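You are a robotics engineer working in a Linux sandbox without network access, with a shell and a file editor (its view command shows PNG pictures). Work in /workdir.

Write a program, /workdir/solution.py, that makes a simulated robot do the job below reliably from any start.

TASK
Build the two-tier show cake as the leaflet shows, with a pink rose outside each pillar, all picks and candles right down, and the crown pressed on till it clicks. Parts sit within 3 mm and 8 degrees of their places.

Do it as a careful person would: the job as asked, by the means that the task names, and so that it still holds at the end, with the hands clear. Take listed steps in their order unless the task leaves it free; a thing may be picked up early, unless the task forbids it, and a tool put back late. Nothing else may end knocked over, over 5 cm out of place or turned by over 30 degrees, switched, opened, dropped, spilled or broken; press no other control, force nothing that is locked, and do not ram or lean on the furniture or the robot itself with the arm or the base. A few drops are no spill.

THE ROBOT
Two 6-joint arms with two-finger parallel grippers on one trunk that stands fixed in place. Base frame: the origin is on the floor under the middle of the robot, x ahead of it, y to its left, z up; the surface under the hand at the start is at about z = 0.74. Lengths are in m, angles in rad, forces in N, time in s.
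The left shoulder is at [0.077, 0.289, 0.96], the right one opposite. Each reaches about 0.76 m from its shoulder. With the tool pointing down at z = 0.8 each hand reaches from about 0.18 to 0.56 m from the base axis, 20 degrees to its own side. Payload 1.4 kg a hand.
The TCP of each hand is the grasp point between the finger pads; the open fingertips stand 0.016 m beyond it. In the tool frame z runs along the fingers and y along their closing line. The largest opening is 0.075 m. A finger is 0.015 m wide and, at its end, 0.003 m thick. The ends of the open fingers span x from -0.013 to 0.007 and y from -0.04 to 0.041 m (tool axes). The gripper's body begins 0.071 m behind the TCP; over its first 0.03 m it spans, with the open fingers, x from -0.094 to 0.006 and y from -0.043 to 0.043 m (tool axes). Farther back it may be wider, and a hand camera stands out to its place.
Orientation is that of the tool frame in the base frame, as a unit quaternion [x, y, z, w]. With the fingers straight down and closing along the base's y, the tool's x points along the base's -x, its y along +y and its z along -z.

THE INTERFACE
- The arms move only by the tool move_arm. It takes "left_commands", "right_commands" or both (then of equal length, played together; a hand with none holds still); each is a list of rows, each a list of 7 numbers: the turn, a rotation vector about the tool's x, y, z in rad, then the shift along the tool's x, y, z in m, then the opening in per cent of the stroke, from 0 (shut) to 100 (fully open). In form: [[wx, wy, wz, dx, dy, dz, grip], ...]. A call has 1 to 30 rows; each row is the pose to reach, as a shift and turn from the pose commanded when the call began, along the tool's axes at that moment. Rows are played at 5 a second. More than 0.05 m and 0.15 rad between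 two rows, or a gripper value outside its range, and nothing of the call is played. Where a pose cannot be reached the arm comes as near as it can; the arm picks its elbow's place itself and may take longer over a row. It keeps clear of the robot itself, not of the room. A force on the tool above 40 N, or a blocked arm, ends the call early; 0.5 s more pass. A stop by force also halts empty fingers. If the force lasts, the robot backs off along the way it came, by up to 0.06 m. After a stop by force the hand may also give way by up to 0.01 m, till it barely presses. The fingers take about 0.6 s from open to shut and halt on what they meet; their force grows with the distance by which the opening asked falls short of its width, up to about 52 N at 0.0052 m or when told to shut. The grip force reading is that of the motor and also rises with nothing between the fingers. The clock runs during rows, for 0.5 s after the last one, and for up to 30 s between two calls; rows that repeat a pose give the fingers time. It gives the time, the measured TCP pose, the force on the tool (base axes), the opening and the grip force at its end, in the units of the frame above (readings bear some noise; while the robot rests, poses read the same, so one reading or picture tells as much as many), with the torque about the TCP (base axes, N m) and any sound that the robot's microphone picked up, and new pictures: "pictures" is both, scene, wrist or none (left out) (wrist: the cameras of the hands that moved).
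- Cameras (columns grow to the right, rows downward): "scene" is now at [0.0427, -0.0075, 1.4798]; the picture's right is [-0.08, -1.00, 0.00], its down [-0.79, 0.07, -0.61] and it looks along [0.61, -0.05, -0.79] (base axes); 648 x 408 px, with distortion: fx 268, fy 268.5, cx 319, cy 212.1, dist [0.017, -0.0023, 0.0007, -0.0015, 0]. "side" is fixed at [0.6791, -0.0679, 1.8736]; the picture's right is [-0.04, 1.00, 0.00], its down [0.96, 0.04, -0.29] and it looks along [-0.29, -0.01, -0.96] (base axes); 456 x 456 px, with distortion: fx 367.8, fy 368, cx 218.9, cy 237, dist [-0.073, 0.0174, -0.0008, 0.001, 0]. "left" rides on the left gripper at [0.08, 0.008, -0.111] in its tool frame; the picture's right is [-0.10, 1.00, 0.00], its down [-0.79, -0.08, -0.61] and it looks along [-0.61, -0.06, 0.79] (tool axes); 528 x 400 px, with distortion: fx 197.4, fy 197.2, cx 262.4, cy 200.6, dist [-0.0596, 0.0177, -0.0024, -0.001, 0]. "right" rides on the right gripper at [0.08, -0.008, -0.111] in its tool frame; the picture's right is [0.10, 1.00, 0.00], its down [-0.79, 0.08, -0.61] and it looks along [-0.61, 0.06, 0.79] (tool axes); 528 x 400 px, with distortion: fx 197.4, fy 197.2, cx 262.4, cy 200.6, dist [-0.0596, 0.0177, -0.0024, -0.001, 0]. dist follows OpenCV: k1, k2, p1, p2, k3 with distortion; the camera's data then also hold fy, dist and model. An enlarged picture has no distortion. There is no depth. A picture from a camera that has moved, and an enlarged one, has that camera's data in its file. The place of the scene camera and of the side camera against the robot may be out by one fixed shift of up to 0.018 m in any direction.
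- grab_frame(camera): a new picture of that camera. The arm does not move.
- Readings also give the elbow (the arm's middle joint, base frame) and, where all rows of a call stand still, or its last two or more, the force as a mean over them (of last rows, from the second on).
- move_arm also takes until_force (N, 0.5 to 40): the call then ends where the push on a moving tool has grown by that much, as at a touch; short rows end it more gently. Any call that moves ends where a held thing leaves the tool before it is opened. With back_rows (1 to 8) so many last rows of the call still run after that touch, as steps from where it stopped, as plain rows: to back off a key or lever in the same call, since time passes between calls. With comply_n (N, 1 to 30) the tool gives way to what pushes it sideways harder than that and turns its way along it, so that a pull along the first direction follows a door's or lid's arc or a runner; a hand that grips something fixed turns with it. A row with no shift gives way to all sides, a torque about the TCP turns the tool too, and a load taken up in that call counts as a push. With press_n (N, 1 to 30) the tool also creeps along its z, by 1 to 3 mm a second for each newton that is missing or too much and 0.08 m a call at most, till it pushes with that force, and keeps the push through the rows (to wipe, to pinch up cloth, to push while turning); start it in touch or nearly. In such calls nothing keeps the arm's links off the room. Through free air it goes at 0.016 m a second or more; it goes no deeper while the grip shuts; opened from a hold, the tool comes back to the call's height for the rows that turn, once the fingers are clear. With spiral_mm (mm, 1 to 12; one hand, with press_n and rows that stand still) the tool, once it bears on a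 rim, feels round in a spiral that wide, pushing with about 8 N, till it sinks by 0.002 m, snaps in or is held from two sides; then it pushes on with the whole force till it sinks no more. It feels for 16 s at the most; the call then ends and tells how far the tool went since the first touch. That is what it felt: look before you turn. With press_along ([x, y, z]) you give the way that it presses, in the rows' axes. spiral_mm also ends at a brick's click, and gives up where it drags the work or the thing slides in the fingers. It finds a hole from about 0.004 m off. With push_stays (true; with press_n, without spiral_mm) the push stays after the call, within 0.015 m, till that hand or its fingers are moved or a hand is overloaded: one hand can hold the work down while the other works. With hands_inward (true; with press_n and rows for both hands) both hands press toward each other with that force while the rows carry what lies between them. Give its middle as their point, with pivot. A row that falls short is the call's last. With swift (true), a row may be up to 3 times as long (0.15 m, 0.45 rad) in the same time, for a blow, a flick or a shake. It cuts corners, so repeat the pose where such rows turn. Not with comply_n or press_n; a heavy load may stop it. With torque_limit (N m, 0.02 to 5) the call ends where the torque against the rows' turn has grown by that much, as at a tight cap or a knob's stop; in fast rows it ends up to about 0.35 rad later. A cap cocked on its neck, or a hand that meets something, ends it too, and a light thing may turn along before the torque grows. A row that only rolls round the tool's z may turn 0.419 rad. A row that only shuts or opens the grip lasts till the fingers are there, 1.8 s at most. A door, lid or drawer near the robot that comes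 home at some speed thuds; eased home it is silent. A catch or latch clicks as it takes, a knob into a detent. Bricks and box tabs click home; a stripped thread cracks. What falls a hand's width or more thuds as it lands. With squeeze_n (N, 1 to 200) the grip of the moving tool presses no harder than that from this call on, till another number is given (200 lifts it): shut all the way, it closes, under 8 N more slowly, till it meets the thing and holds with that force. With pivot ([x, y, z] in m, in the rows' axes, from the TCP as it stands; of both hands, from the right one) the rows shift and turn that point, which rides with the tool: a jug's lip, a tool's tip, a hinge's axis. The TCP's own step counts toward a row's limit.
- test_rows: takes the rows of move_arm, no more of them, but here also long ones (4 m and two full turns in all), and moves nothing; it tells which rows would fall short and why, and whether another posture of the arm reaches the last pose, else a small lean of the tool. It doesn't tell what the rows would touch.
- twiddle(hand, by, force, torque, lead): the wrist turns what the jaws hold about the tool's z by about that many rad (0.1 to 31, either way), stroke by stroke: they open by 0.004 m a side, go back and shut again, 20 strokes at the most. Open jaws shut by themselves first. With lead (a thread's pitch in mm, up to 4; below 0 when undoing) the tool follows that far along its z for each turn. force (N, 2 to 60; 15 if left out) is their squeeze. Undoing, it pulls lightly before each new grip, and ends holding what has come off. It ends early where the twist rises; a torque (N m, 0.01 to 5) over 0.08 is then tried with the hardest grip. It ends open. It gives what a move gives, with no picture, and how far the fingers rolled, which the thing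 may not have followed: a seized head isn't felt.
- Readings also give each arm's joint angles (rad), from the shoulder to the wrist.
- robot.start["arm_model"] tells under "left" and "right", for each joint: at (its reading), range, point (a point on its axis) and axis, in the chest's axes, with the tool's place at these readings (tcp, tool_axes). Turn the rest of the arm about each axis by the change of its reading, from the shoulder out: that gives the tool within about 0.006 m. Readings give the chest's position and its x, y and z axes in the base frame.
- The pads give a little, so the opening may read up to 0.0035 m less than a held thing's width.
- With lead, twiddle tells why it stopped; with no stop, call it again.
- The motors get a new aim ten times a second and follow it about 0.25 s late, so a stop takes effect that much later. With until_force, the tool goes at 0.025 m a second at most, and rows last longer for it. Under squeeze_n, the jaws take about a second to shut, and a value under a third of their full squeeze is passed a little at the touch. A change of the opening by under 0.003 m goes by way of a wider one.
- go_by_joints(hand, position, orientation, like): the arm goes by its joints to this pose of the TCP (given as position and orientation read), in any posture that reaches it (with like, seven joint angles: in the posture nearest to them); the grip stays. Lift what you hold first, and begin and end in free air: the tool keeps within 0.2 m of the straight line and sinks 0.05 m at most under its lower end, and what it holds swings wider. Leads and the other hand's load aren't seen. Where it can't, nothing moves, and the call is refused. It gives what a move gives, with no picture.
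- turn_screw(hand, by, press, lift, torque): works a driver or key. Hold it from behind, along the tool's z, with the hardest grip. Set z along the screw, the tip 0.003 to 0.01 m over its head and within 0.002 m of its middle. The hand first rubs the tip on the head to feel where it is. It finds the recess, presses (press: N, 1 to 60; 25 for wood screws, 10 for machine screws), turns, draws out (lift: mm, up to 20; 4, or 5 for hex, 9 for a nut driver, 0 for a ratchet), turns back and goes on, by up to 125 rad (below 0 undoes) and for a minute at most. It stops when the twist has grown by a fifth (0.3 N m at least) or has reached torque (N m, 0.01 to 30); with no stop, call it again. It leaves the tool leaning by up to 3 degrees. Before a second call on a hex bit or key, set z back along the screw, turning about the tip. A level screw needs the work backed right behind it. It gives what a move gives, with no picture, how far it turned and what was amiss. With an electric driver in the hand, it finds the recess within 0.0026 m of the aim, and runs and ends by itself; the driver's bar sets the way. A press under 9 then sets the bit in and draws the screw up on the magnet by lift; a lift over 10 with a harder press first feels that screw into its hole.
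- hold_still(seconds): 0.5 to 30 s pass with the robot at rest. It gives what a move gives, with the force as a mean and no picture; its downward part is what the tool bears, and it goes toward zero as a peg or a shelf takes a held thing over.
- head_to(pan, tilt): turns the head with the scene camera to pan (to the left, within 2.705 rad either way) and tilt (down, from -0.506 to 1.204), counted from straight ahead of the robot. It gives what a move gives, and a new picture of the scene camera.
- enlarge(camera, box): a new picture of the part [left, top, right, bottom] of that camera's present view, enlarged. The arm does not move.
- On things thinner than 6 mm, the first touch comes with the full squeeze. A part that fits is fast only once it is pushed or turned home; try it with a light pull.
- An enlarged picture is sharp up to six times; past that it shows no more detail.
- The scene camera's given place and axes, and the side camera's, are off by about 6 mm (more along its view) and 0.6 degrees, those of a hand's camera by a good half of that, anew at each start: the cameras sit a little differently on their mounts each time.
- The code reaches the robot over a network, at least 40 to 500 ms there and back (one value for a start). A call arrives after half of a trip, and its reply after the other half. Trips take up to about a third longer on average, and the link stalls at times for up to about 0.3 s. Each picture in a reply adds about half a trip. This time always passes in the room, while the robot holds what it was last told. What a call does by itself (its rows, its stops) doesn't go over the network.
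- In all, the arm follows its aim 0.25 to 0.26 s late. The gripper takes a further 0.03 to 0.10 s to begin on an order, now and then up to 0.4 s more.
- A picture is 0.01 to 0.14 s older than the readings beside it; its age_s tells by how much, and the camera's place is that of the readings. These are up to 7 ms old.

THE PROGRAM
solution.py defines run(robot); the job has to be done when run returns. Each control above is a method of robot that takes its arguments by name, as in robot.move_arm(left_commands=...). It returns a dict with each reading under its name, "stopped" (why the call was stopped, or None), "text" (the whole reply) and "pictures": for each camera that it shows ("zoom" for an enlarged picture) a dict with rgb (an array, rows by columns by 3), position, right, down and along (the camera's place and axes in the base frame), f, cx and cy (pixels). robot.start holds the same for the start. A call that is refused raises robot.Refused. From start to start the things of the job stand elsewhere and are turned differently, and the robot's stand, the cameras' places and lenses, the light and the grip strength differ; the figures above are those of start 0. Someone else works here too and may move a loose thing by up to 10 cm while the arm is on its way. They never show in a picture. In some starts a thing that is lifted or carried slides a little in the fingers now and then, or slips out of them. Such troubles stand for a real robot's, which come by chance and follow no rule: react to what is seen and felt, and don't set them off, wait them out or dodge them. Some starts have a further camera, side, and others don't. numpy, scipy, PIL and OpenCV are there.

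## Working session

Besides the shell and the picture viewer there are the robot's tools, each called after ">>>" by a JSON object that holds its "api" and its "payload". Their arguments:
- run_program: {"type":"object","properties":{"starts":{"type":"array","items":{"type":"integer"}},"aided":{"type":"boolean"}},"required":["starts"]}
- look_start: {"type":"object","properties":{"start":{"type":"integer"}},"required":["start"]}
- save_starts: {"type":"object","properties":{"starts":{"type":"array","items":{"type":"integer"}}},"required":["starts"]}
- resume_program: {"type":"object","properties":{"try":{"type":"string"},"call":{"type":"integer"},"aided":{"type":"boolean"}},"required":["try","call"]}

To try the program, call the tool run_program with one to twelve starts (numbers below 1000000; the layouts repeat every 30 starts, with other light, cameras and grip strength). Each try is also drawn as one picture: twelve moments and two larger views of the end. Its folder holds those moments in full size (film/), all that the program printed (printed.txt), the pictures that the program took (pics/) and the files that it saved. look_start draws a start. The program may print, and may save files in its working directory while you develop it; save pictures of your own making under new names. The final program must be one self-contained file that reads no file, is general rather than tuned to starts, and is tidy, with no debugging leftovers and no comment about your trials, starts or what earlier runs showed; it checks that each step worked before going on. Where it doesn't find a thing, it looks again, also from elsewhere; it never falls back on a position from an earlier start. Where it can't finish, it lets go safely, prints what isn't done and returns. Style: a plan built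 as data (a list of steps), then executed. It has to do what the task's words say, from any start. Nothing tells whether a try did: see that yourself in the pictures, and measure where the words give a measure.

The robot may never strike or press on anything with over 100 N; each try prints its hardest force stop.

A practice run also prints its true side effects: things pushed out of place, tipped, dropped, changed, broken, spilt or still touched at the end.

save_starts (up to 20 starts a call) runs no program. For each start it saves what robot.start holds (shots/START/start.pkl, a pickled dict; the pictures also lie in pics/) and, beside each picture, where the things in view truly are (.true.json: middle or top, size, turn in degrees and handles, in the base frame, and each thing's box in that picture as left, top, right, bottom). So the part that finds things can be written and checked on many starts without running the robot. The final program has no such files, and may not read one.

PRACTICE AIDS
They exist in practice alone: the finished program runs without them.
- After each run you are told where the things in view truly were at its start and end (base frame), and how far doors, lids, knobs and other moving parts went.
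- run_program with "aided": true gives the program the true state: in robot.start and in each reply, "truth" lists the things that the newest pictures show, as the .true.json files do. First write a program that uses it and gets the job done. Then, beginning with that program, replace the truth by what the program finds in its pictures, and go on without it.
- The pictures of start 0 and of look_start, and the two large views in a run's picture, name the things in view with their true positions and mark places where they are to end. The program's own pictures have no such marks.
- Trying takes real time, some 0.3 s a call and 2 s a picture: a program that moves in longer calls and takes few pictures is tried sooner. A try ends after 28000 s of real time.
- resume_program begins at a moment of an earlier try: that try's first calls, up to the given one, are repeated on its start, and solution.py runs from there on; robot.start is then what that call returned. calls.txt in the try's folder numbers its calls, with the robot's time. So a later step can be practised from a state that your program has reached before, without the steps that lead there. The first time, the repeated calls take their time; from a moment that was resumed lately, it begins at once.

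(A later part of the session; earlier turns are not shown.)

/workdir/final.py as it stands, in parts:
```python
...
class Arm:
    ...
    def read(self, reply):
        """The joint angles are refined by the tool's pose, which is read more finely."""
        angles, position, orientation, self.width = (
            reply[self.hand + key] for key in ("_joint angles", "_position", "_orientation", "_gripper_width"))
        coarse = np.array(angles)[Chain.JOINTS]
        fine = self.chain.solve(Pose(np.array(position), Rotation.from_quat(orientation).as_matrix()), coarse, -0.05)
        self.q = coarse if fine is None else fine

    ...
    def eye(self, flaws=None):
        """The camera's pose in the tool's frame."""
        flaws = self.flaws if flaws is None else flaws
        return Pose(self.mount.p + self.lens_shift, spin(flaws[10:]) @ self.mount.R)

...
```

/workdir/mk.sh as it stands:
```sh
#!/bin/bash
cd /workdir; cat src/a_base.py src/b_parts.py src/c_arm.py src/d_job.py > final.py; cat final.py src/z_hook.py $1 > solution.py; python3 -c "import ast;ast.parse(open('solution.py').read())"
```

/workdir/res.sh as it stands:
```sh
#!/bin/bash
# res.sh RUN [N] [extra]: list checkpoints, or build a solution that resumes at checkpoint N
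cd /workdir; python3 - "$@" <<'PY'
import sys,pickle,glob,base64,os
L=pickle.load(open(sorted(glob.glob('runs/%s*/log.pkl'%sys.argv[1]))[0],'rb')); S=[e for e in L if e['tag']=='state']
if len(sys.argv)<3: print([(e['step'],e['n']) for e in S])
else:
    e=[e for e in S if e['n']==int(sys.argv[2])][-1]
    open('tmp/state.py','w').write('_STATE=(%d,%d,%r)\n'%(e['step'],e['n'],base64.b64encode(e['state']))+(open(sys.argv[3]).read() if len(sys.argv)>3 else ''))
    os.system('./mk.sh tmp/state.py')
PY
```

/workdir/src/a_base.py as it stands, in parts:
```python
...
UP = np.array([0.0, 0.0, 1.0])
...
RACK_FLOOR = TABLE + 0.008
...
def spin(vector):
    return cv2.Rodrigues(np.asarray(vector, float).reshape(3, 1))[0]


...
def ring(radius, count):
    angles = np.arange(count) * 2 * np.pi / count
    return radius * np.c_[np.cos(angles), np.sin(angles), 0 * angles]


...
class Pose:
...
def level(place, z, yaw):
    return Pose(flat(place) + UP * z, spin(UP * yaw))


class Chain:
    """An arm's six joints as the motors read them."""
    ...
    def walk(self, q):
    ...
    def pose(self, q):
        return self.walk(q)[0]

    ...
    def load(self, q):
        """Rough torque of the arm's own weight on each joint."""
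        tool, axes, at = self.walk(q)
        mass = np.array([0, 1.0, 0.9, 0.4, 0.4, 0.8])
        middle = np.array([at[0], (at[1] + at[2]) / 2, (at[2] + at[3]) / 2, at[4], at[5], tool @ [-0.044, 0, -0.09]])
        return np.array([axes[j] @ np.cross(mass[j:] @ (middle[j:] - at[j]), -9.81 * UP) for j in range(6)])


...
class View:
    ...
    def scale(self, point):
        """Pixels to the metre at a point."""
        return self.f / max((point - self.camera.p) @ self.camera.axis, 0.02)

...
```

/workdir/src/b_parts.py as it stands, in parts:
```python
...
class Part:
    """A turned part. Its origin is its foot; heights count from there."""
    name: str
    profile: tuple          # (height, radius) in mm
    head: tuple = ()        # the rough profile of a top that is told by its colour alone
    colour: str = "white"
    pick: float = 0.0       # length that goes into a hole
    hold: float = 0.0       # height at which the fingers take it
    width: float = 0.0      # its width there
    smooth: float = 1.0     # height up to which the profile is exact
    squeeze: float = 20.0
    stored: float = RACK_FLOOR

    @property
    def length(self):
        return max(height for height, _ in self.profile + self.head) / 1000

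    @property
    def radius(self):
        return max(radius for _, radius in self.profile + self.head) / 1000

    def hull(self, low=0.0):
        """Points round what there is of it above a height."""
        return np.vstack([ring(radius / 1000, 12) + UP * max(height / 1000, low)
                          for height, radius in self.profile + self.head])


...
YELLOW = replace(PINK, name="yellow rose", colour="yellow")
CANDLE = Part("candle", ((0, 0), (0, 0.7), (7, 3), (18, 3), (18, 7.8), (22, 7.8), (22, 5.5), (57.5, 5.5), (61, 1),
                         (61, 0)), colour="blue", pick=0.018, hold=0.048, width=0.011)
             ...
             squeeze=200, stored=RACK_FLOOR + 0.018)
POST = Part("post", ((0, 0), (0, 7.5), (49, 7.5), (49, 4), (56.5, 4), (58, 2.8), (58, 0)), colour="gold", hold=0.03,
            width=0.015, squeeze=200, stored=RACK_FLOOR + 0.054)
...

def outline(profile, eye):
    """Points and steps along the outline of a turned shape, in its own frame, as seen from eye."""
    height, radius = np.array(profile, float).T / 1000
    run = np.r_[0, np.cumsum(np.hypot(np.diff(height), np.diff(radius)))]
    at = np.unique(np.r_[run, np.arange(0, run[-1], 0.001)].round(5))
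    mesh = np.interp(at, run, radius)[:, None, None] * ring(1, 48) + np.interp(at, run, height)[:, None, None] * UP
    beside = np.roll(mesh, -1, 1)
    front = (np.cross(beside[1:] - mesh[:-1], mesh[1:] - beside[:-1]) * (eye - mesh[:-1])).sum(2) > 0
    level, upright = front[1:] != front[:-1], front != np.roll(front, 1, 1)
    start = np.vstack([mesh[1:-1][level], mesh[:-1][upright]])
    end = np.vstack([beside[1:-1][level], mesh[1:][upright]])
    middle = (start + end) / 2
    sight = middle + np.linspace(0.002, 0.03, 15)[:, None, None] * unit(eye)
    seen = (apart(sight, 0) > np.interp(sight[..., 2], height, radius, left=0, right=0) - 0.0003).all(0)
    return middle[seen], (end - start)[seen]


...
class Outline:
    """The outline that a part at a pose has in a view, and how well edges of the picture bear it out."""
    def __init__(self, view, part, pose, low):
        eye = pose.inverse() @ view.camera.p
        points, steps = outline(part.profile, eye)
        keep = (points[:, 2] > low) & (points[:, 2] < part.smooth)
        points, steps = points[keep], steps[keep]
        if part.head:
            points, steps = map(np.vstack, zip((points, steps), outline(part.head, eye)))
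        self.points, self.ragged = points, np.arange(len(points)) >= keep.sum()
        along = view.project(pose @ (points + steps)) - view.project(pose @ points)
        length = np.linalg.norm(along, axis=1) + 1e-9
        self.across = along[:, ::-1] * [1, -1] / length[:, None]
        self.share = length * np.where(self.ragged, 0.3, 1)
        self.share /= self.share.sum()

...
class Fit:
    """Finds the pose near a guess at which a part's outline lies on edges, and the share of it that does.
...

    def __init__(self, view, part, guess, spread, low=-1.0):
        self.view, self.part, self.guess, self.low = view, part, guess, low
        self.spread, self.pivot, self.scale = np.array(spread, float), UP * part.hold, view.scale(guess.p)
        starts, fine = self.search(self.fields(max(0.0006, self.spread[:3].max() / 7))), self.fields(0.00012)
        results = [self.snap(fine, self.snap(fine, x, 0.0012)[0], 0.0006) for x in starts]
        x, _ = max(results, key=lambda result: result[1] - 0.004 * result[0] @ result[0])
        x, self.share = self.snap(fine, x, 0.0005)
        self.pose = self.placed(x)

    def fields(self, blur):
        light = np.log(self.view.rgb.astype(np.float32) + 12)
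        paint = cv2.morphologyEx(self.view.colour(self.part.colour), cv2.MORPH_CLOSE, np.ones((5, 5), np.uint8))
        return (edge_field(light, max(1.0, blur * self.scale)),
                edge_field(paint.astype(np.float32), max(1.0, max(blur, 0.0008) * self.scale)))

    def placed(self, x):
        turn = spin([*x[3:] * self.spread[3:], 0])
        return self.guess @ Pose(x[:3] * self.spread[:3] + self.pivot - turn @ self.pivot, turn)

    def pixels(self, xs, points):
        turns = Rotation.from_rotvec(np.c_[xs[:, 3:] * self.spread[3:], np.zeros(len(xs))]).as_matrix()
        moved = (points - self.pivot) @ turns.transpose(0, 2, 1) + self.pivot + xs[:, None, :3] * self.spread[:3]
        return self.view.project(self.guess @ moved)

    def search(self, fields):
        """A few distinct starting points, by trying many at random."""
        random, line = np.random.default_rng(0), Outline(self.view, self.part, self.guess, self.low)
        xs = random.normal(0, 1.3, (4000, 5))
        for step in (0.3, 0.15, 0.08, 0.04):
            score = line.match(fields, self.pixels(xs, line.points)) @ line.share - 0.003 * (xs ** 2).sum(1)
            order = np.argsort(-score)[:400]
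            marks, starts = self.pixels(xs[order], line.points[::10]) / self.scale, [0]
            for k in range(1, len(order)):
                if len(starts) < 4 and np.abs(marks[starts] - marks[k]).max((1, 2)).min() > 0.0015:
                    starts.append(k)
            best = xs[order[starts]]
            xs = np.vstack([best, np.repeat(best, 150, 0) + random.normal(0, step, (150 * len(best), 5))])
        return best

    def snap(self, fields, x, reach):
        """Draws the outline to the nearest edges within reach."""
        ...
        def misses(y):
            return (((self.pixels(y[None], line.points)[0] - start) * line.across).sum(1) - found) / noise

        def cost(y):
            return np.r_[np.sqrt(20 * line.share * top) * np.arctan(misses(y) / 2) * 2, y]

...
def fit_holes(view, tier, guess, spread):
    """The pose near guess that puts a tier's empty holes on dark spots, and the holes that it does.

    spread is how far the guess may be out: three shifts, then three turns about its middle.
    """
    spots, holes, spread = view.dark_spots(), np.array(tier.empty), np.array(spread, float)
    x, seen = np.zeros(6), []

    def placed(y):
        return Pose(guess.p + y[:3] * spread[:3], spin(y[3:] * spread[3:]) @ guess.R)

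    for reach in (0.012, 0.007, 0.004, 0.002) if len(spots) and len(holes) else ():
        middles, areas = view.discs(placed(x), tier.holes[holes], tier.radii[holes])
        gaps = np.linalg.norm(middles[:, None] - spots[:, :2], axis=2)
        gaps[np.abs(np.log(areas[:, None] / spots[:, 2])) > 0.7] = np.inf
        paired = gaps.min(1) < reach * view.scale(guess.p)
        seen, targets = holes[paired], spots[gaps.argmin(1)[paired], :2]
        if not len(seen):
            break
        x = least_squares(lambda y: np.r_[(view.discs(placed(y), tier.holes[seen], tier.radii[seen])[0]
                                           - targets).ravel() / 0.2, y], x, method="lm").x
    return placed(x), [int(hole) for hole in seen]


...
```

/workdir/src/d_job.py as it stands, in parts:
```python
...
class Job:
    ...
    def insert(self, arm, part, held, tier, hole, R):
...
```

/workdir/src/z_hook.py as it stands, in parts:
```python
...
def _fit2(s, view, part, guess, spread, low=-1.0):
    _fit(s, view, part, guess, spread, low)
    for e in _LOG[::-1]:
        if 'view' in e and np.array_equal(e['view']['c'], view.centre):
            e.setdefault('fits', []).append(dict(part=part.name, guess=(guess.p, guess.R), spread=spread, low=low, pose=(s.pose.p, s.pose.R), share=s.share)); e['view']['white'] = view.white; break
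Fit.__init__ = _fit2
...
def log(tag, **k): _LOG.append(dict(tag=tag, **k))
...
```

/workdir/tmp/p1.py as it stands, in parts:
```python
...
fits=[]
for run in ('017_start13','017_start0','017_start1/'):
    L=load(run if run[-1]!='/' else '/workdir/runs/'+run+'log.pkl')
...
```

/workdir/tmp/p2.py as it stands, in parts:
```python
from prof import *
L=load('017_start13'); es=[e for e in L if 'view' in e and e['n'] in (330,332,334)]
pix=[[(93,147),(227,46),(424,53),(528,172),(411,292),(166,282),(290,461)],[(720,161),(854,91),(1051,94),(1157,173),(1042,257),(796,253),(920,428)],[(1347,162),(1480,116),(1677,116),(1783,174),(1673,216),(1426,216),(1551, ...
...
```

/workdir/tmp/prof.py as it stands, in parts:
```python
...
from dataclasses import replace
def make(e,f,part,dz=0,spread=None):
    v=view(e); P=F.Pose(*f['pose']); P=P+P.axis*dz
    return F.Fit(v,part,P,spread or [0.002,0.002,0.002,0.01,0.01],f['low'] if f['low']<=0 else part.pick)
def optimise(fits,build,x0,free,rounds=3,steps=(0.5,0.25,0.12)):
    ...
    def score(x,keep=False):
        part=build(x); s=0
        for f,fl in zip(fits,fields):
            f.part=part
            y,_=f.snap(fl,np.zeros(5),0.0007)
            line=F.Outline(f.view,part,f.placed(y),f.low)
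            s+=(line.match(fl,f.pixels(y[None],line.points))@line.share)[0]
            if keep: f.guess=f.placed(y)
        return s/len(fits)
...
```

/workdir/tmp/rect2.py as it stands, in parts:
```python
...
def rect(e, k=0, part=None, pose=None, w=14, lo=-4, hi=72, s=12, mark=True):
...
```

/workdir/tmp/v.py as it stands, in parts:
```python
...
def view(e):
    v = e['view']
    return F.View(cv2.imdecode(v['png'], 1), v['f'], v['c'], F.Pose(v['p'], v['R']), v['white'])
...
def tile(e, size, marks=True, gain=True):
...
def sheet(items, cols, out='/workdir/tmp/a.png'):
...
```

View /workdir/tmp/a.png

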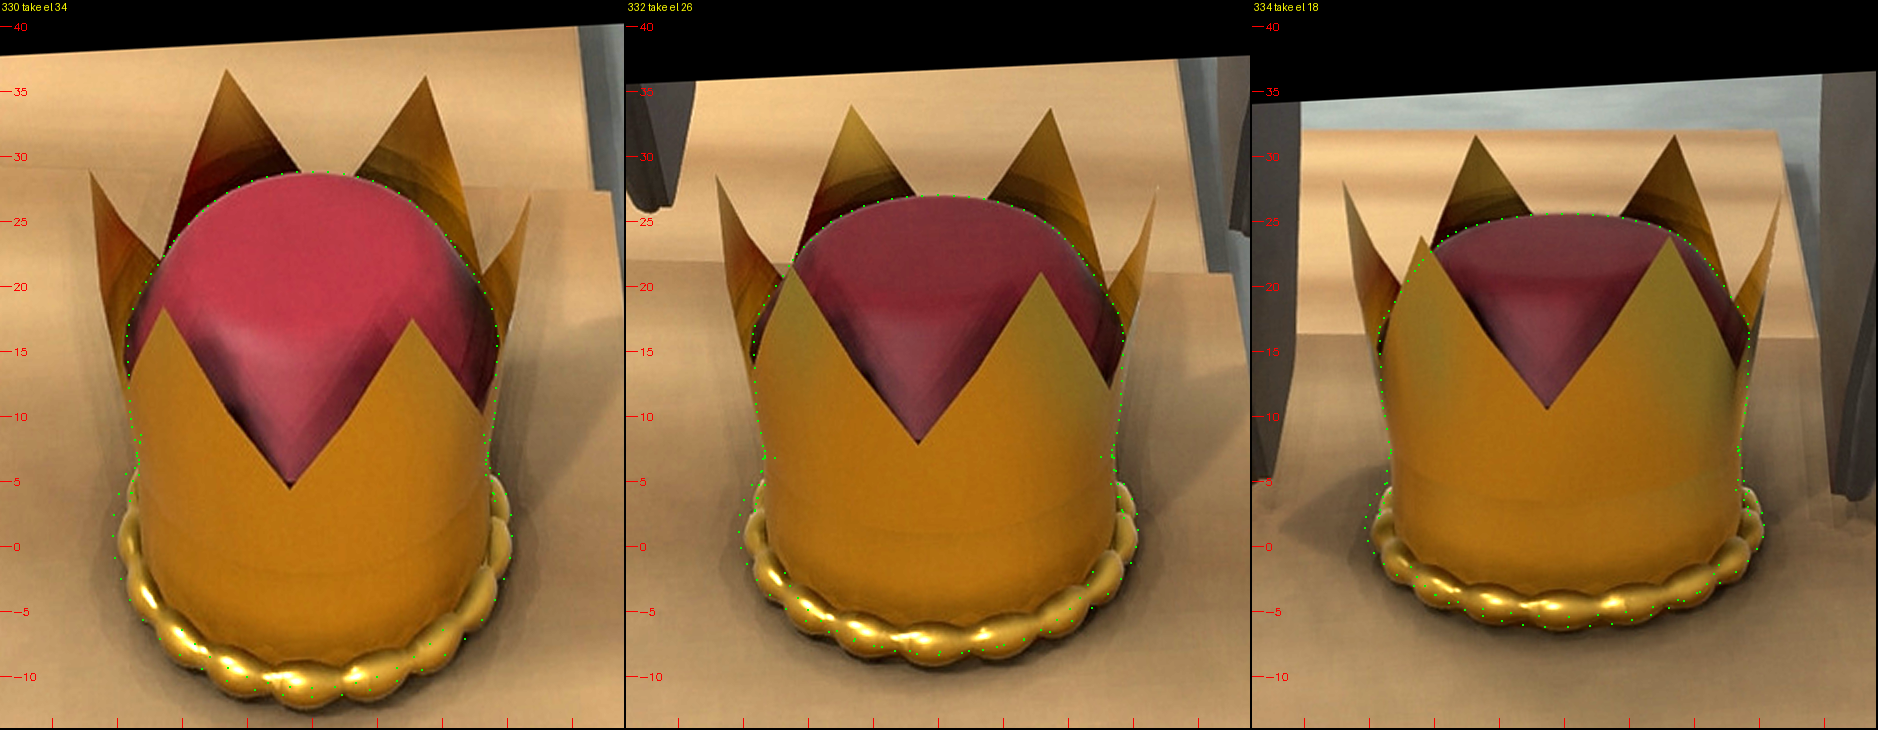

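```bash
cd /workdir; python3 - <<'E'
import re
p='src/b_parts.py'; s=open(p).read()
s=s.replace('''    stored: float = RACK_FLOOR

''','''    stored: float = RACK_FLOOR
    jags: tuple = ()        # (height, radius) of the valleys and the tips of a ring of six points

''',1)
s=s.replace("for height, _ in self.profile + self.head)","for height, _ in self.profile + self.head + self.jags)")
s=s.replace("for _, radius in self.profile + self.head)","for _, radius in self.profile + self.head + self.jags)")
s=s.replace("for height, radius in self.profile + self.head])","for height, radius in self.profile + self.head + self.jags])")
a=s.index('CANDLE = Part'); b=s.index('POST = Part')
s=s[:a]+'''CANDLE = Part("candle", ((0.7, 0), (0.7, 0.9), (7.2, 3), (18, 3), (18, 5), (21, 5.1), (21, 7.9), (24.7, 7.9), (24.7, 5.5),
                         (58, 5.5), (61, 1.7), (61, 0)), colour="blue", pick=0.018, hold=0.048, width=0.011)
CROWN = Part("crown", ((0.4, 0), (0.4, 13.6), (0.9, 14.6), (1.8, 14.9), (2.7, 14.4), (3.1, 13.3), (8, 13.3), (12, 13.8),
                       (16, 14.2), (21, 11.5), (22.8, 9.8), (23, 0)), colour="red", hold=0.017, width=0.028,
             squeeze=200, stored=RACK_FLOOR + 0.018, jags=((16, 14.4), (28, 17)))
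'''+s[b:]
s=s.replace('''def outline(profile, eye):
    """Points and steps along the outline of a turned shape, in its own frame, as seen from eye."""''','''def outline(profile, eye, jags=()):
    """Points and steps along the outline of a turned shape, in its own frame, as seen from eye."""''')
s=s.replace('''    middle = (start + end) / 2
    sight''','''    if jags:
        corners = np.array([(place * jag[1] + UP * jag[0]) / 1000 for place, jag in zip(ring(1, 12), jags * 6)])
        zigzag = np.linspace(corners, np.roll(corners, -1, 0), 13)
        start, end = np.vstack([start, *zigzag[:-1]]), np.vstack([end, *zigzag[1:]])
    middle = (start + end) / 2
    sight''')
s=s.replace("points, steps = outline(part.profile, eye)","points, steps = outline(part.profile, eye, part.jags)")
a=s.index('    def __init__(self, view, part, guess, spread'); b=s.index('    def fields(self')
s=s[:a]+'''    PRIOR = np.array([1, 1, 1, 1, 1, 0.1])

    def __init__(self, view, part, guess, spread, low=-1.0):
        self.view, self.part, self.guess, self.low = view, part, guess, low
        self.spread = np.r_[spread, np.radians(5 if part.jags else 0)]
        self.pivot, self.scale = UP * part.hold, view.scale(guess.p)
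        coarse, fine = self.fields(max(0.0006, self.spread[:3].max() / 7)), self.fields(0.00012)
        starts = [x for yaw in (range(-5, 6, 2) if part.jags else [0]) for x in self.search(coarse, yaw)]
        results = [self.snap(fine, self.snap(fine, x, 0.0012)[0], 0.0006) for x in starts]
        x, _ = max(results, key=lambda result: result[1] - 0.004 * result[0][:5] @ result[0][:5])
        x, self.share = self.snap(fine, x, 0.0005)
        self.pose = self.placed(np.r_[x[:5], 0]); self.full = self.placed(x)

'''+s[b:]
s=s.replace("turn = spin([*x[3:] * self.spread[3:], 0])","turn = Rotation.from_euler(\"XYZ\", x[3:] * self.spread[3:]).as_matrix()")
s=s.replace("turns = Rotation.from_rotvec(np.c_[xs[:, 3:] * self.spread[3:], np.zeros(len(xs))]).as_matrix()","turns = Rotation.from_euler(\"XYZ\", xs[:, 3:] * self.spread[3:]).as_matrix()")
s=s.replace('''    def search(self, fields):
        """A few distinct starting points, by trying many at random."""
        random, line = np.random.default_rng(0), Outline(self.view, self.part, self.guess, self.low)
        xs = random.normal(0, 1.3, (4000, 5))''','''    def search(self, fields, yaw):
        """A few distinct starting points, by trying many at random."""
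        random, middle = np.random.default_rng(0), np.r_[np.zeros(5), yaw]
        line = Outline(self.view, self.part, self.placed(middle), self.low)
        xs = middle + random.normal(0, [1.3] * 5 + [0.6], (4000, 6))''')
s=s.replace("- 0.003 * (xs ** 2).sum(1)","- 0.003 * (xs[:, :5] ** 2).sum(1)")
s=s.replace("(150 * len(best), 5)","(150 * len(best), 6)")
s=s.replace("np.arctan(misses(y) / 2) * 2, y]","np.arctan(misses(y) / 2) * 2, y * self.PRIOR]")
open(p,'w').write(s)
p='src/z_hook.py'; s=open(p).read()
s=s.replace("pose=(s.pose.p, s.pose.R), share","pose=(s.full.p, s.full.R), share"); open(p,'w').write(s)
p='tmp/prof.py'; s=open(p).read(); s=s.replace('np.zeros(5)','np.zeros(6)'); open(p,'w').write(s)
E
./mk.sh; cd tmp; cat > p3.py <<'E'
from prof import *
import time
from rect2 import rect
L=load('017_start13'); es=[e for e in L if 'view' in e and e['n'] in (330,332,334)]
fits=[]
for e in es:
    t=time.time(); f=e['fits'][0]; f=F.Fit(view(e),F.CROWN,F.Pose(*f['guess']),f['spread'],f['low']); fits.append(f); print(f.share,f.pose.p,time.time()-t); f.guess=f.full
def build(x): return replace(F.CROWN,jags=((x['vh'],x['vr']),(28,17)),profile=((x['b0'],0),(x['b0'],x['br']-1.3),(x['b0']+.5,x['br']-.3),(x['b0']+1.4,x['br']),(x['b0']+2.3,x['br']-.5),(x['b0']+2.7,x['r0']),(8,x['r1']),(12,x['r2']),(16,x['r3']),(x['h4'],x['r4']),(x['h5'],x['r5']),(x['h6'],0)))
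x=dict(vh=16,vr=14.4,b0=0.4,br=14.9,r0=13.3,r1=13.3,r2=13.8,r3=14.2,h4=21,r4=11.5,h5=22.8,r5=9.8,h6=23)
x=optimise(fits,build,x,list(x),steps=(.3,.15))
print([f.guess.p for f in fits])
sheet([rect(e,part=build(x),pose=f.guess,w=24,lo=-14,hi=42,s=13) for e,f in zip(es,fits)],3)
E
python3 p3.py | cut -c1-250
```

```text
0.5269924011346231 [ 0.3718 -0.3871  0.7674] 1.464116096496582
0.5139998267254543 [ 0.3717 -0.3855  0.7673] 1.3708901405334473
0.5150864353540519 [ 0.3718 -0.3856  0.7673] 1.2818045616149902
start 0.2954558912770253
0.3 0.4048 {'vh': 16, 'vr': 14.7, 'b0': 0.7, 'br': 14.9, 'r0': 13.3, 'r1': 13.3, 'r2': 13.5, 'r3': 14.2, 'h4': 20.7, 'r4': 11.5, 'h5': 22.5, 'r5': 9.8, 'h6': 23}
0.3 0.455 {'vh': 16, 'vr': 15.0, 'b0': 0.7, 'br': 14.9, 'r0': 13.0, 'r1': 13.0, 'r2': 13.5, 'r3': 14.2, 'h4': 20.7, 'r4': 11.5, 'h5': 22.5, 'r5': 9.8, 'h6': 23}
0.3 0.4604 {'vh': 16, 'vr': 15.0, 'b0': 0.7, 'br': 14.9, 'r0': 13.0, 'r1': 13.0, 'r2': 13.5, 'r3': 14.2, 'h4': 20.7, 'r4': 11.5, 'h5': 22.5, 'r5': 9.8, 'h6': 23}
0.15 0.4696 {'vh': 16.15, 'vr': 15.0, 'b0': 0.7, 'br': 14.9, 'r0': 13.0, 'r1': 13.0, 'r2': 13.5, 'r3': 14.2, 'h4': 20.85, 'r4': 11.5, 'h5': 22.65, 'r5': 9.65, 'h6': 23}
0.15 0.4714 {'vh': 16.15, 'vr': 15.0, 'b0': 0.7, 'br': 14.9, 'r0': 13.0, 'r1': 13.0, 'r2': 13.5, 'r3': 14.2, 'h4': 20.85, 'r4': 11.5, 'h5': 22.65, 'r5': 9.65, 'h6': 23}
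[array([ 0.37  , -0.3869,  0.7688]), array([ 0.3702, -0.3855,  0.7681]), array([ 0.3702, -0.3855,  0.7679])]
```

View /workdir/tmp/a.png

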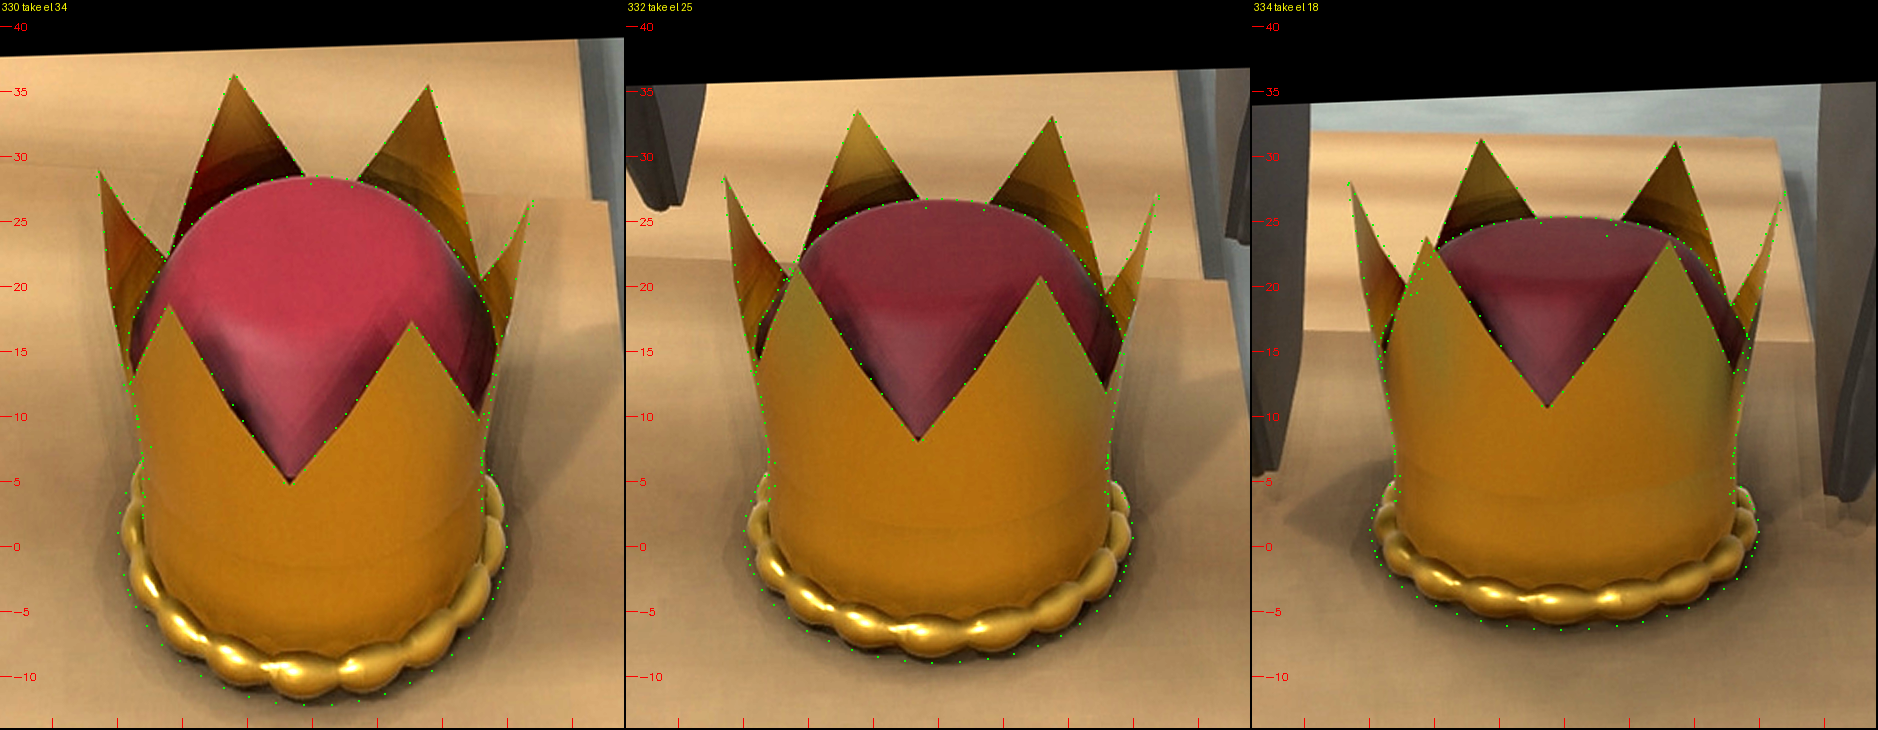

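```bash
cd /workdir/tmp; sed -i 's/if keep: f.guess=f.placed(y)/if keep: f.guess=f.placed(y*KEEP)/; s/^def make/KEEP=np.ones(6)\ndef make/' prof.py; python3 - <<'E'
s=open('p3.py').read()
s=s.replace("f.guess=f.full","f.guess=F.level(f.full.p,0.7669,f.full.yaw); f.spread=np.array([.001,.001,.0002,.003,.003,.08])")
s=s.replace("x=optimise","KEEP[2:5]=0\nx=optimise").replace("(28,17)","(x['th'],x['tr'])").replace("x=dict(vh=16,vr=14.4","x=dict(th=28,tr=17,vh=16,vr=15")
open('p3.py','w').write(s)
E
python3 p3.py | cut -c1-250 | tail -4
```

```text
0.3 0.4214 {'th': 28.0, 'tr': 17.3, 'vh': 16.3, 'vr': 15.3, 'b0': 0.1, 'br': 14.6, 'r0': 13.0, 'r1': 13.0, 'r2': 13.8, 'r3': 14.5, 'h4': 21.3, 'r4': 11.5, 'h5': 22.8, 'r5': 9.8, 'h6': 23}
0.15 0.4244 {'th': 28.15, 'tr': 17.3, 'vh': 16.3, 'vr': 15.3, 'b0': 0.1, 'br': 14.75, 'r0': 13.0, 'r1': 12.85, 'r2': 13.8, 'r3': 14.65, 'h4': 21.3, 'r4': 11.5, 'h5': 22.8, 'r5': 9.8, 'h6': 23}
0.15 0.424 {'th': 28.15, 'tr': 17.3, 'vh': 16.3, 'vr': 15.3, 'b0': 0.1, 'br': 14.75, 'r0': 13.0, 'r1': 12.85, 'r2': 13.8, 'r3': 14.65, 'h4': 21.3, 'r4': 11.5, 'h5': 22.8, 'r5': 9.8, 'h6': 23}
[array([ 0.3725, -0.3871,  0.7669]), array([ 0.3726, -0.3857,  0.7669]), array([ 0.3728, -0.3858,  0.7669])]
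```

View /workdir/tmp/a.png

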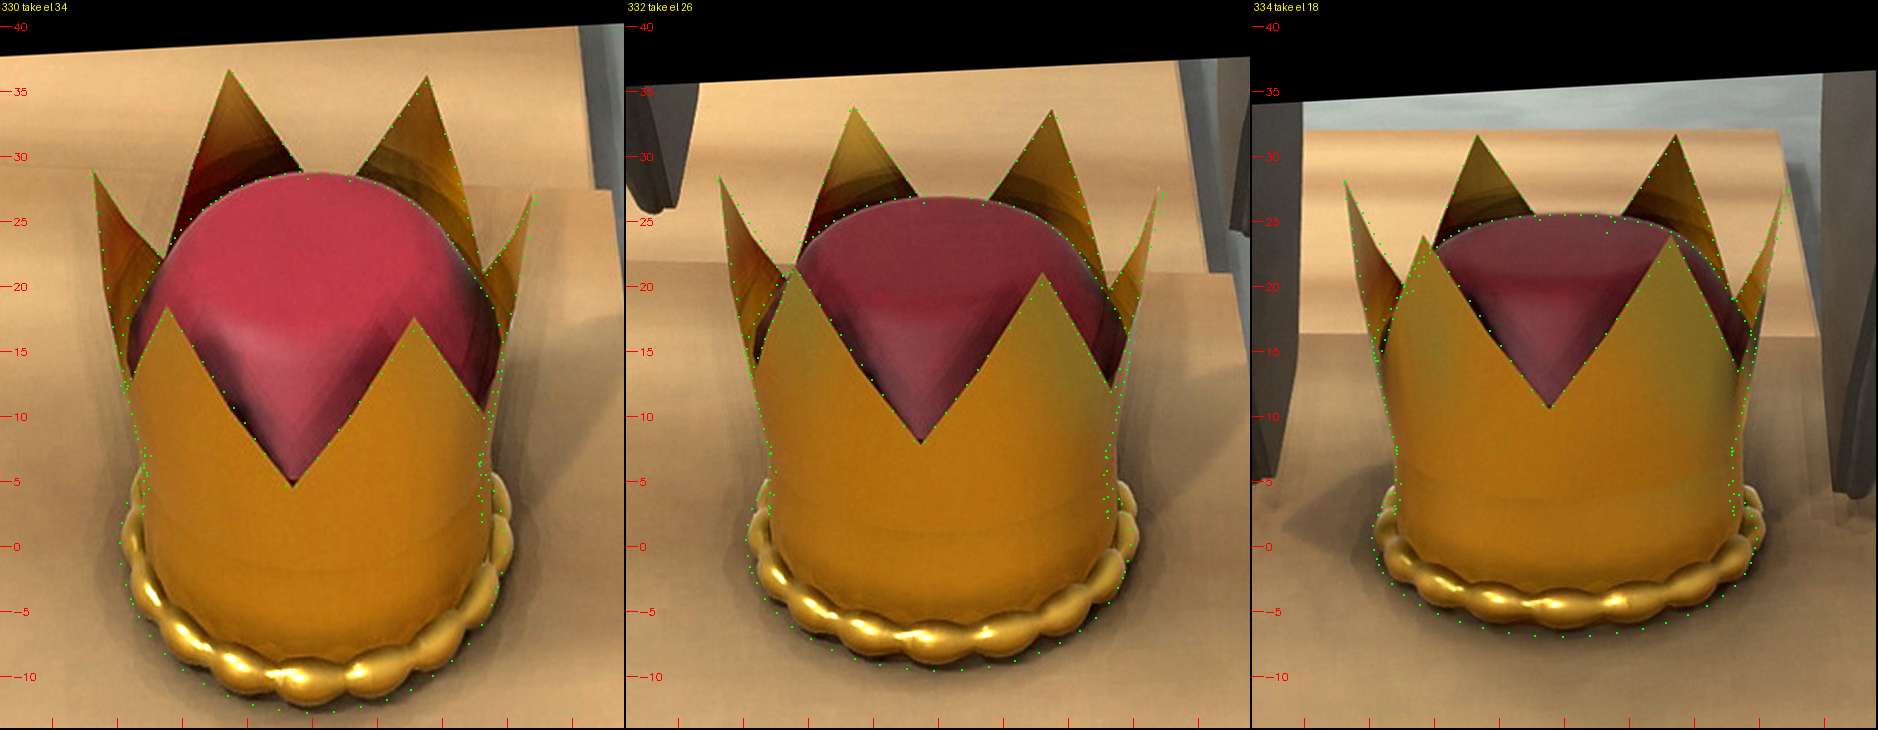

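```bash
cd /workdir; python3 - <<'E'
p='src/b_parts.py'; s=open(p).read()
a=s.index('CROWN = Part'); b=s.index('POST = Part')
s=s[:a]+'''CROWN = Part("crown", ((0.7, 0), (0.7, 13.4), (1.2, 14.3), (2.1, 14.6), (3, 14.2), (3.4, 13), (8, 13), (12, 13.6),
                       (16, 14.3), (20.9, 11.4), (22.6, 9.7), (23, 0)), colour="red", hold=0.017, width=0.028,
             squeeze=200, stored=RACK_FLOOR + 0.019, jags=((16, 15), (28, 17)))
'''+s[b:]
open(p,'w').write(s)
E
./res.sh 017_start13 326
```

```text
(no output)
```

>>> {"api": "resume_program", "payload": {"try": "017_start13", "call": 326}}

```text
start 13: the program ran to its end; ended at 602 s after 35 calls; force stops 0; side effects: none; picture: runs/018_start13/film.png
truly, at the start (base frame, m): lower cake tier middle [0.51, 0.012, 0.773], turned -86.0 degrees; pink sugar rose middle [0.362, 0.336, 0.774], turned -90.0 degrees; yellow sugar rose middle [0.363, 0.278, 0.774], turned -90.0 degrees; yellow sugar rose middle [0.363, 0.22, 0.774], turned -90.0 degrees; pink sugar rose middle [0.42, 0.337, 0.774], turned -90.0 degrees; yellow sugar rose middle [0.421, 0.279, 0.774], turned -90.0 degrees; yellow sugar rose middle [0.421, 0.221, 0.774], turned -90.0 degrees; pink sugar rose middle [0.478, 0.337, 0.774], turned -90.0 degrees; yellow sugar rose middle [0.479, 0.279, 0.774], turned -90.0 degrees; yellow sugar rose middle [0.479, 0.221, 0.774], turned -90.0 degrees; cake pillar middle [0.536, 0.337, 0.785], turned -90.0 degrees; cake pillar middle [0.537, 0.279, 0.785], turned -90.0 degrees; cake pillar middle [0.537, 0.221, 0.785], turned -90.0 degrees; upper cake tier middle [0.527, -0.351, 0.804], turned -106.0 degrees; blue cake candle middle [0.392, -0.244, 0.778], turned -106.0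 degrees; blue cake candle middle [0.38, -0.286, 0.778], turned -106.0 degrees
truly, at the end (base frame, m): lower cake tier middle [0.51, 0.012, 0.773], turned -86.0 degrees; pink sugar rose middle [0.362, 0.336, 0.774], turned -90.0 degrees; yellow sugar rose middle [0.363, 0.278, 0.774], turned -90.0 degrees; yellow sugar rose middle [0.363, 0.22, 0.774], turned -90.0 degrees; pink sugar rose middle [0.42, 0.337, 0.774], turned -90.0 degrees; yellow sugar rose middle [0.421, 0.279, 0.774], turned -90.0 degrees; yellow sugar rose middle [0.421, 0.221, 0.774], turned -90.0 degrees; pink sugar rose middle [0.478, 0.337, 0.774], turned -90.0 degrees; yellow sugar rose middle [0.479, 0.279, 0.774], turned -90.0 degrees; yellow sugar rose middle [0.479, 0.221, 0.774], turned -90.0 degrees; cake pillar middle [0.492, -0.025, 0.815], turned -155.0 degrees; cake pillar middle [0.486, 0.047, 0.815], turned -99.0 degrees; cake pillar middle [0.552, 0.015, 0.815], turned -93.0 degrees; upper cake tier middle [0.51, 0.013, 0.9], turned -85.0 degrees; blue cake candle middle [0.474, 0.03, 0.91], turned -69.0 degrees; blue cake candle middle [0.38, -0.121, 0.748], turned 83.0 degrees
== crown 326 0
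crown t 0 326
   plan 0.4 [36.  0.  0.]
   above 0.65 [ 0.3712 -0.3871  0.7677] [-0.   2.4  1.7]
   at 0.68 [-0.8  1.3  0.5] z 1.3 err [ -1.3   0.8 -19.3]
   at 0.68 [-0.5 -0.5 -0.5] z 0.8 err [-0.4 -0.1  0.2]
   width 0.0269
   held 0.61 0.63 moved [0.5 0.5 0. ] [-0.6  0.1] post 0.2 [1.7 0.2 0.4] tilt 1.0 err [ 0.8 -0.   7.3]
STATE 339
   crown [3.  0.6 1.5] goal [-1.8 -0.4 -5.6] [1.2, 0.6, 2.0]
   crown [4.5 0.5 0.7] goal [ -2.8  -0.9 -12.8] [-0.7, -0.3, 1.3]
   crown [8.3 1.3 1.1] goal [ -5.1  -3.3 -21.4] [0.9, 0.9, 5.9]
   crown [10.6  2.1  0.8] goal [ -6.2  -5.  -29.3] [0.1, -0.4, 5.2]
   crown [16.1  3.4  0.7] goal [ -9.4  -8.7 -37.9] [-0.6, -0.3, 7.0]
   crown [20.4  4.1  0. ] goal [-12.1 -11.4 -46. ] [-0.9, 0.1, 8.0]
   crown [25.3  5.7 -1.2] goal [-14.9 -15.3 -53.8] [-1.4, 0.1, 7.6]
   crown [32.   7.8 -2.8] goal [-18.7 -20.5 -62.1] [-0.8, -0.2, 9.1]
   !! 358 594.5 None ['heard: thud']
cpu 9
```

```bash
cd /workdir; python3 tmp/v.py 018_start13 'line_up|set_crown' 5 380
```

```text
10
```

View /workdir/tmp/a.png

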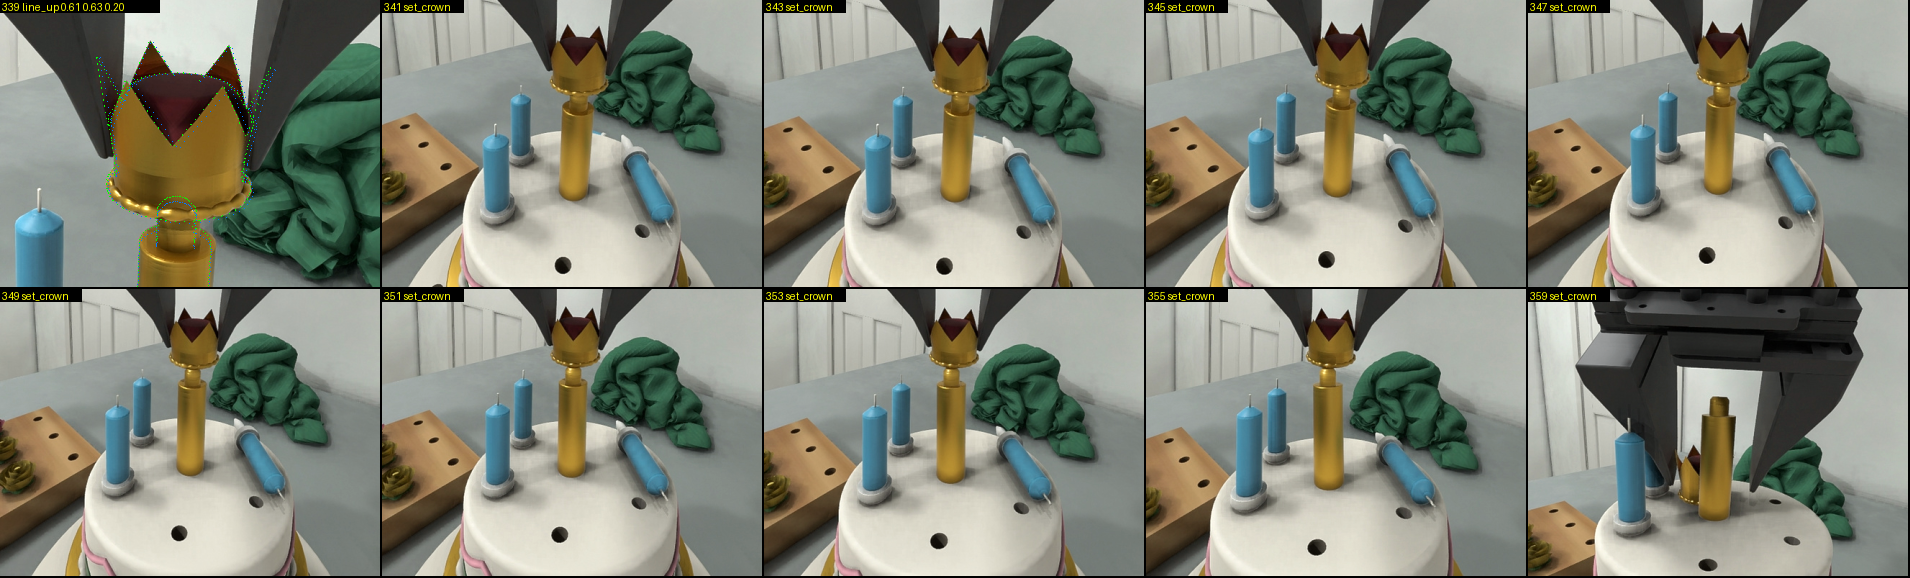

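```bash
cd /workdir; python3 - <<'E'
import sys; sys.path.insert(0,'tmp')
from v import *
import pickle
L=load('018_start13')
st=pickle.load(open('shots/13/start.pkl','rb')); ch=F.Chain(st,'right')
looks={e['n']:e for e in L if 'aim' in e}
for e in L:
    if e['tag']=='move' and e['n']+1 in looks:
        l=looks[e['n']+1]; r=e['r']; f=np.array(r['right_ft_force']); m=np.array(r['right_moment'])
        T,ax,pt=ch.walk(l['q']); J=np.vstack([np.cross(ax,T.p-pt).T,ax.T])
        print(e['n'],'dq',np.degrees(l['aim']-l['q']).round(2),'tau',(J.T@np.r_[f,m]).round(2),f,m)
print(np.degrees(l['q']), J)
L=load('017_start13')
sheet([tile(e,400) [0:2] for e in L if 'view' in e and e['n'] in (311,325)],2)
E
```

```text
329 dq [ 0.07  0.42 -0.13 -0.11 -0.05 -0.15] tau [ 0.39 -0.08  0.04  0.06 -0.19  0.05] [-0.1  1.3  0.5] [-0.01  0.02 -0.01]
331 dq [ 0.07  0.29  0.02 -0.22  0.13 -0.08] tau [-0.24 -0.33 -0.78 -0.37  0.11 -0.07] [ 1.5 -1.3  0.4] [0.03 0.06 0.05]
333 dq [ 0.28  0.16  0.   -0.14  0.45  0.17] tau [ 0.14 -0.15  0.    0.02 -0.08  0.04] [-0.3  0.6  0.8] [ 0.01  0.01 -0.02]
338 dq [ 0.18 -0.19 -0.58  0.23  0.07 -0.31] tau [ 0.26 -0.43 -0.66 -0.51 -0.07  0.04] [1.4 1.6 1. ] [-0.03  0.04 -0.03]
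340 dq [ 0.11  0.26  0.48  0.08  0.11 -0.14] tau [-0.14 -0.98 -0.89 -0.45  0.05  0.01] [1.2 0.6 2. ] [-0.04  0.05 -0.03]
342 dq [ 0.13  0.85  0.73  0.16  0.1  -0.24] tau [ 0.06 -0.66 -0.29  0.07 -0.03  0.05] [-0.7 -0.3  1.3] [-0.01  0.06 -0.03]
344 dq [ 0.09  1.34  1.23  0.58  0.24 -0.19] tau [ 0.09 -3.07 -2.32 -0.89 -0.    0.02] [0.9 0.9 5.9] [-0.07  0.06 -0.04]
346 dq [ 0.07  2.09  1.22  1.04  0.44 -0.15] tau [-0.23 -2.73 -1.83 -0.52  0.08 -0.03] [ 0.1 -0.4  5.2] [-0.08  0.06 -0.01]
348 dq [-0.02  2.52  1.6   1.9   0.56 -0.23] tau [ 0.05 -3.82 -2.53 -0.76 -0.03  0.01] [-0.6 -0.3  7. ] [-0.01  0.02 -0.01]
350 dq [-0.06  3.04  1.84  2.61  0.67 -0.25] tau [ 0.32 -4.34 -2.89 -0.87 -0.12  0.05] [-0.9  0.1  8. ] [-0.03  0.08 -0.02]
352 dq [-0.21  3.35  2.35  3.23  0.74 -0.26] tau [ 0.52 -4.17 -2.71 -0.78 -0.19  0.04] [-1.4  0.1  7.6] [-0.03  0.07  0.01]
354 dq [-0.37  3.7   2.58  4.56  0.91 -0.35] tau [ 0.17 -5.07 -3.44 -1.14 -0.08  0.02] [-0.8 -0.2  9.1] [-0.03  0.05 -0.01]
358 dq [ 0.03  0.04 -0.02  0.08 -0.01  0.03] tau [ 0.38  0.09  0.23  0.19 -0.13  0.04] [-1.   0.1 -0.1] [0.01 0.02 0.01]
[34.8439 41.0423 67.6041 31.8054 87.5974 -4.3275] [[-0.3251 -0.0293 -0.1927 -0.1751  0.0969 -0.0281]
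 [ 0.4607 -0.0204 -0.1341 -0.1219 -0.1352  0.0338]
 [ 0.     -0.5438 -0.3704 -0.1191 -0.0028 -0.0007]
 [ 0.     -0.5713 -0.5713 -0.5713 -0.633   0.4981]
 [ 0.      0.8208  0.8208  0.8208 -0.4406  0.3977]
 [ 1.      0.      0.      0.     -0.6366 -0.7705]]
```

View /workdir/tmp/a.png

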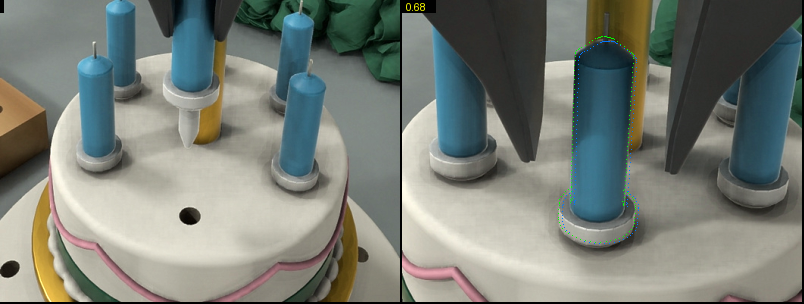

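```bash
cd /workdir/tmp; cat > p4.py <<'E'
from prof import *
from rect2 import rect
es=[]
for run in ('017_start13','017_start0','/workdir/runs/017_start1/log.pkl'):
    L=load(run); es+=[e for e in L if 'view' in e and e.get('fits') and e['fits'][0]['part']=='post'][:3:2]
def build(x): return replace(F.POST,profile=((0,0),(0,x['r']),(x['h']-x['c'],x['r']),(x['h'],x['r']-x['c']),(x['h'],x['sr']),(x['sh'],x['sr']),(x['th'],x['tr']),(x['th'],0)))
x=dict(r=7.5,h=49,c=0.2,sr=4,sh=56.5,th=58,tr=2.8)
fits=[make(e,e['fits'][0],build(x),0,[.001,.001,.0003,.003,.003]) for e in es]
print([(round(f.share,2),f.pose.p[2].round(4)) for f in fits])
KEEP[3:5]=0
x=optimise(fits,build,x,list(x),steps=(.5,.3,.15))
print([f.guess.p[2].round(4) for f in fits])
sheet([rect(e,part=build(x),pose=f.guess,w=12,lo=-12,hi=64,s=12) for e,f in zip(es,fits)],6)
E
python3 p4.py | cut -c1-250
```

```text
[(np.float64(0.69), np.float64(0.8034)), (np.float64(0.67), np.float64(0.8029)), (np.float64(0.68), np.float64(0.8045)), (np.float64(0.78), np.float64(0.8046)), (np.float64(0.78), np.float64(0.8041)), (np.float64(0.75), np.float64(0.8027))]
start 0.6053757901561462
0.5 0.6323 {'r': 7.5, 'h': 49.5, 'c': 0.2, 'sr': 4, 'sh': 56.5, 'th': 58, 'tr': 2.8}
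0.5 0.6371 {'r': 7.5, 'h': 50.0, 'c': 0.2, 'sr': 4, 'sh': 56.5, 'th': 58, 'tr': 3.3}
0.5 0.6372 {'r': 7.5, 'h': 50.0, 'c': 0.2, 'sr': 4, 'sh': 56.5, 'th': 58, 'tr': 3.3}
0.3 0.6544 {'r': 7.5, 'h': 50.3, 'c': 0.5, 'sr': 4.3, 'sh': 56.5, 'th': 58, 'tr': 3.3}
0.3 0.6559 {'r': 7.5, 'h': 50.3, 'c': 0.2, 'sr': 4.3, 'sh': 56.5, 'th': 58, 'tr': 3.3}
0.3 0.6562 {'r': 7.5, 'h': 50.3, 'c': 0.2, 'sr': 4.3, 'sh': 56.5, 'th': 58, 'tr': 3.3}
0.15 0.6645 {'r': 7.5, 'h': 50.15, 'c': 0.2, 'sr': 4.15, 'sh': 56.5, 'th': 58, 'tr': 3.3}
0.15 0.6645 {'r': 7.5, 'h': 50.15, 'c': 0.2, 'sr': 4.15, 'sh': 56.5, 'th': 58, 'tr': 3.3}
[np.float64(0.8036), np.float64(0.8026), np.float64(0.8049), np.float64(0.8035), np.float64(0.8042), np.float64(0.8024)]
```

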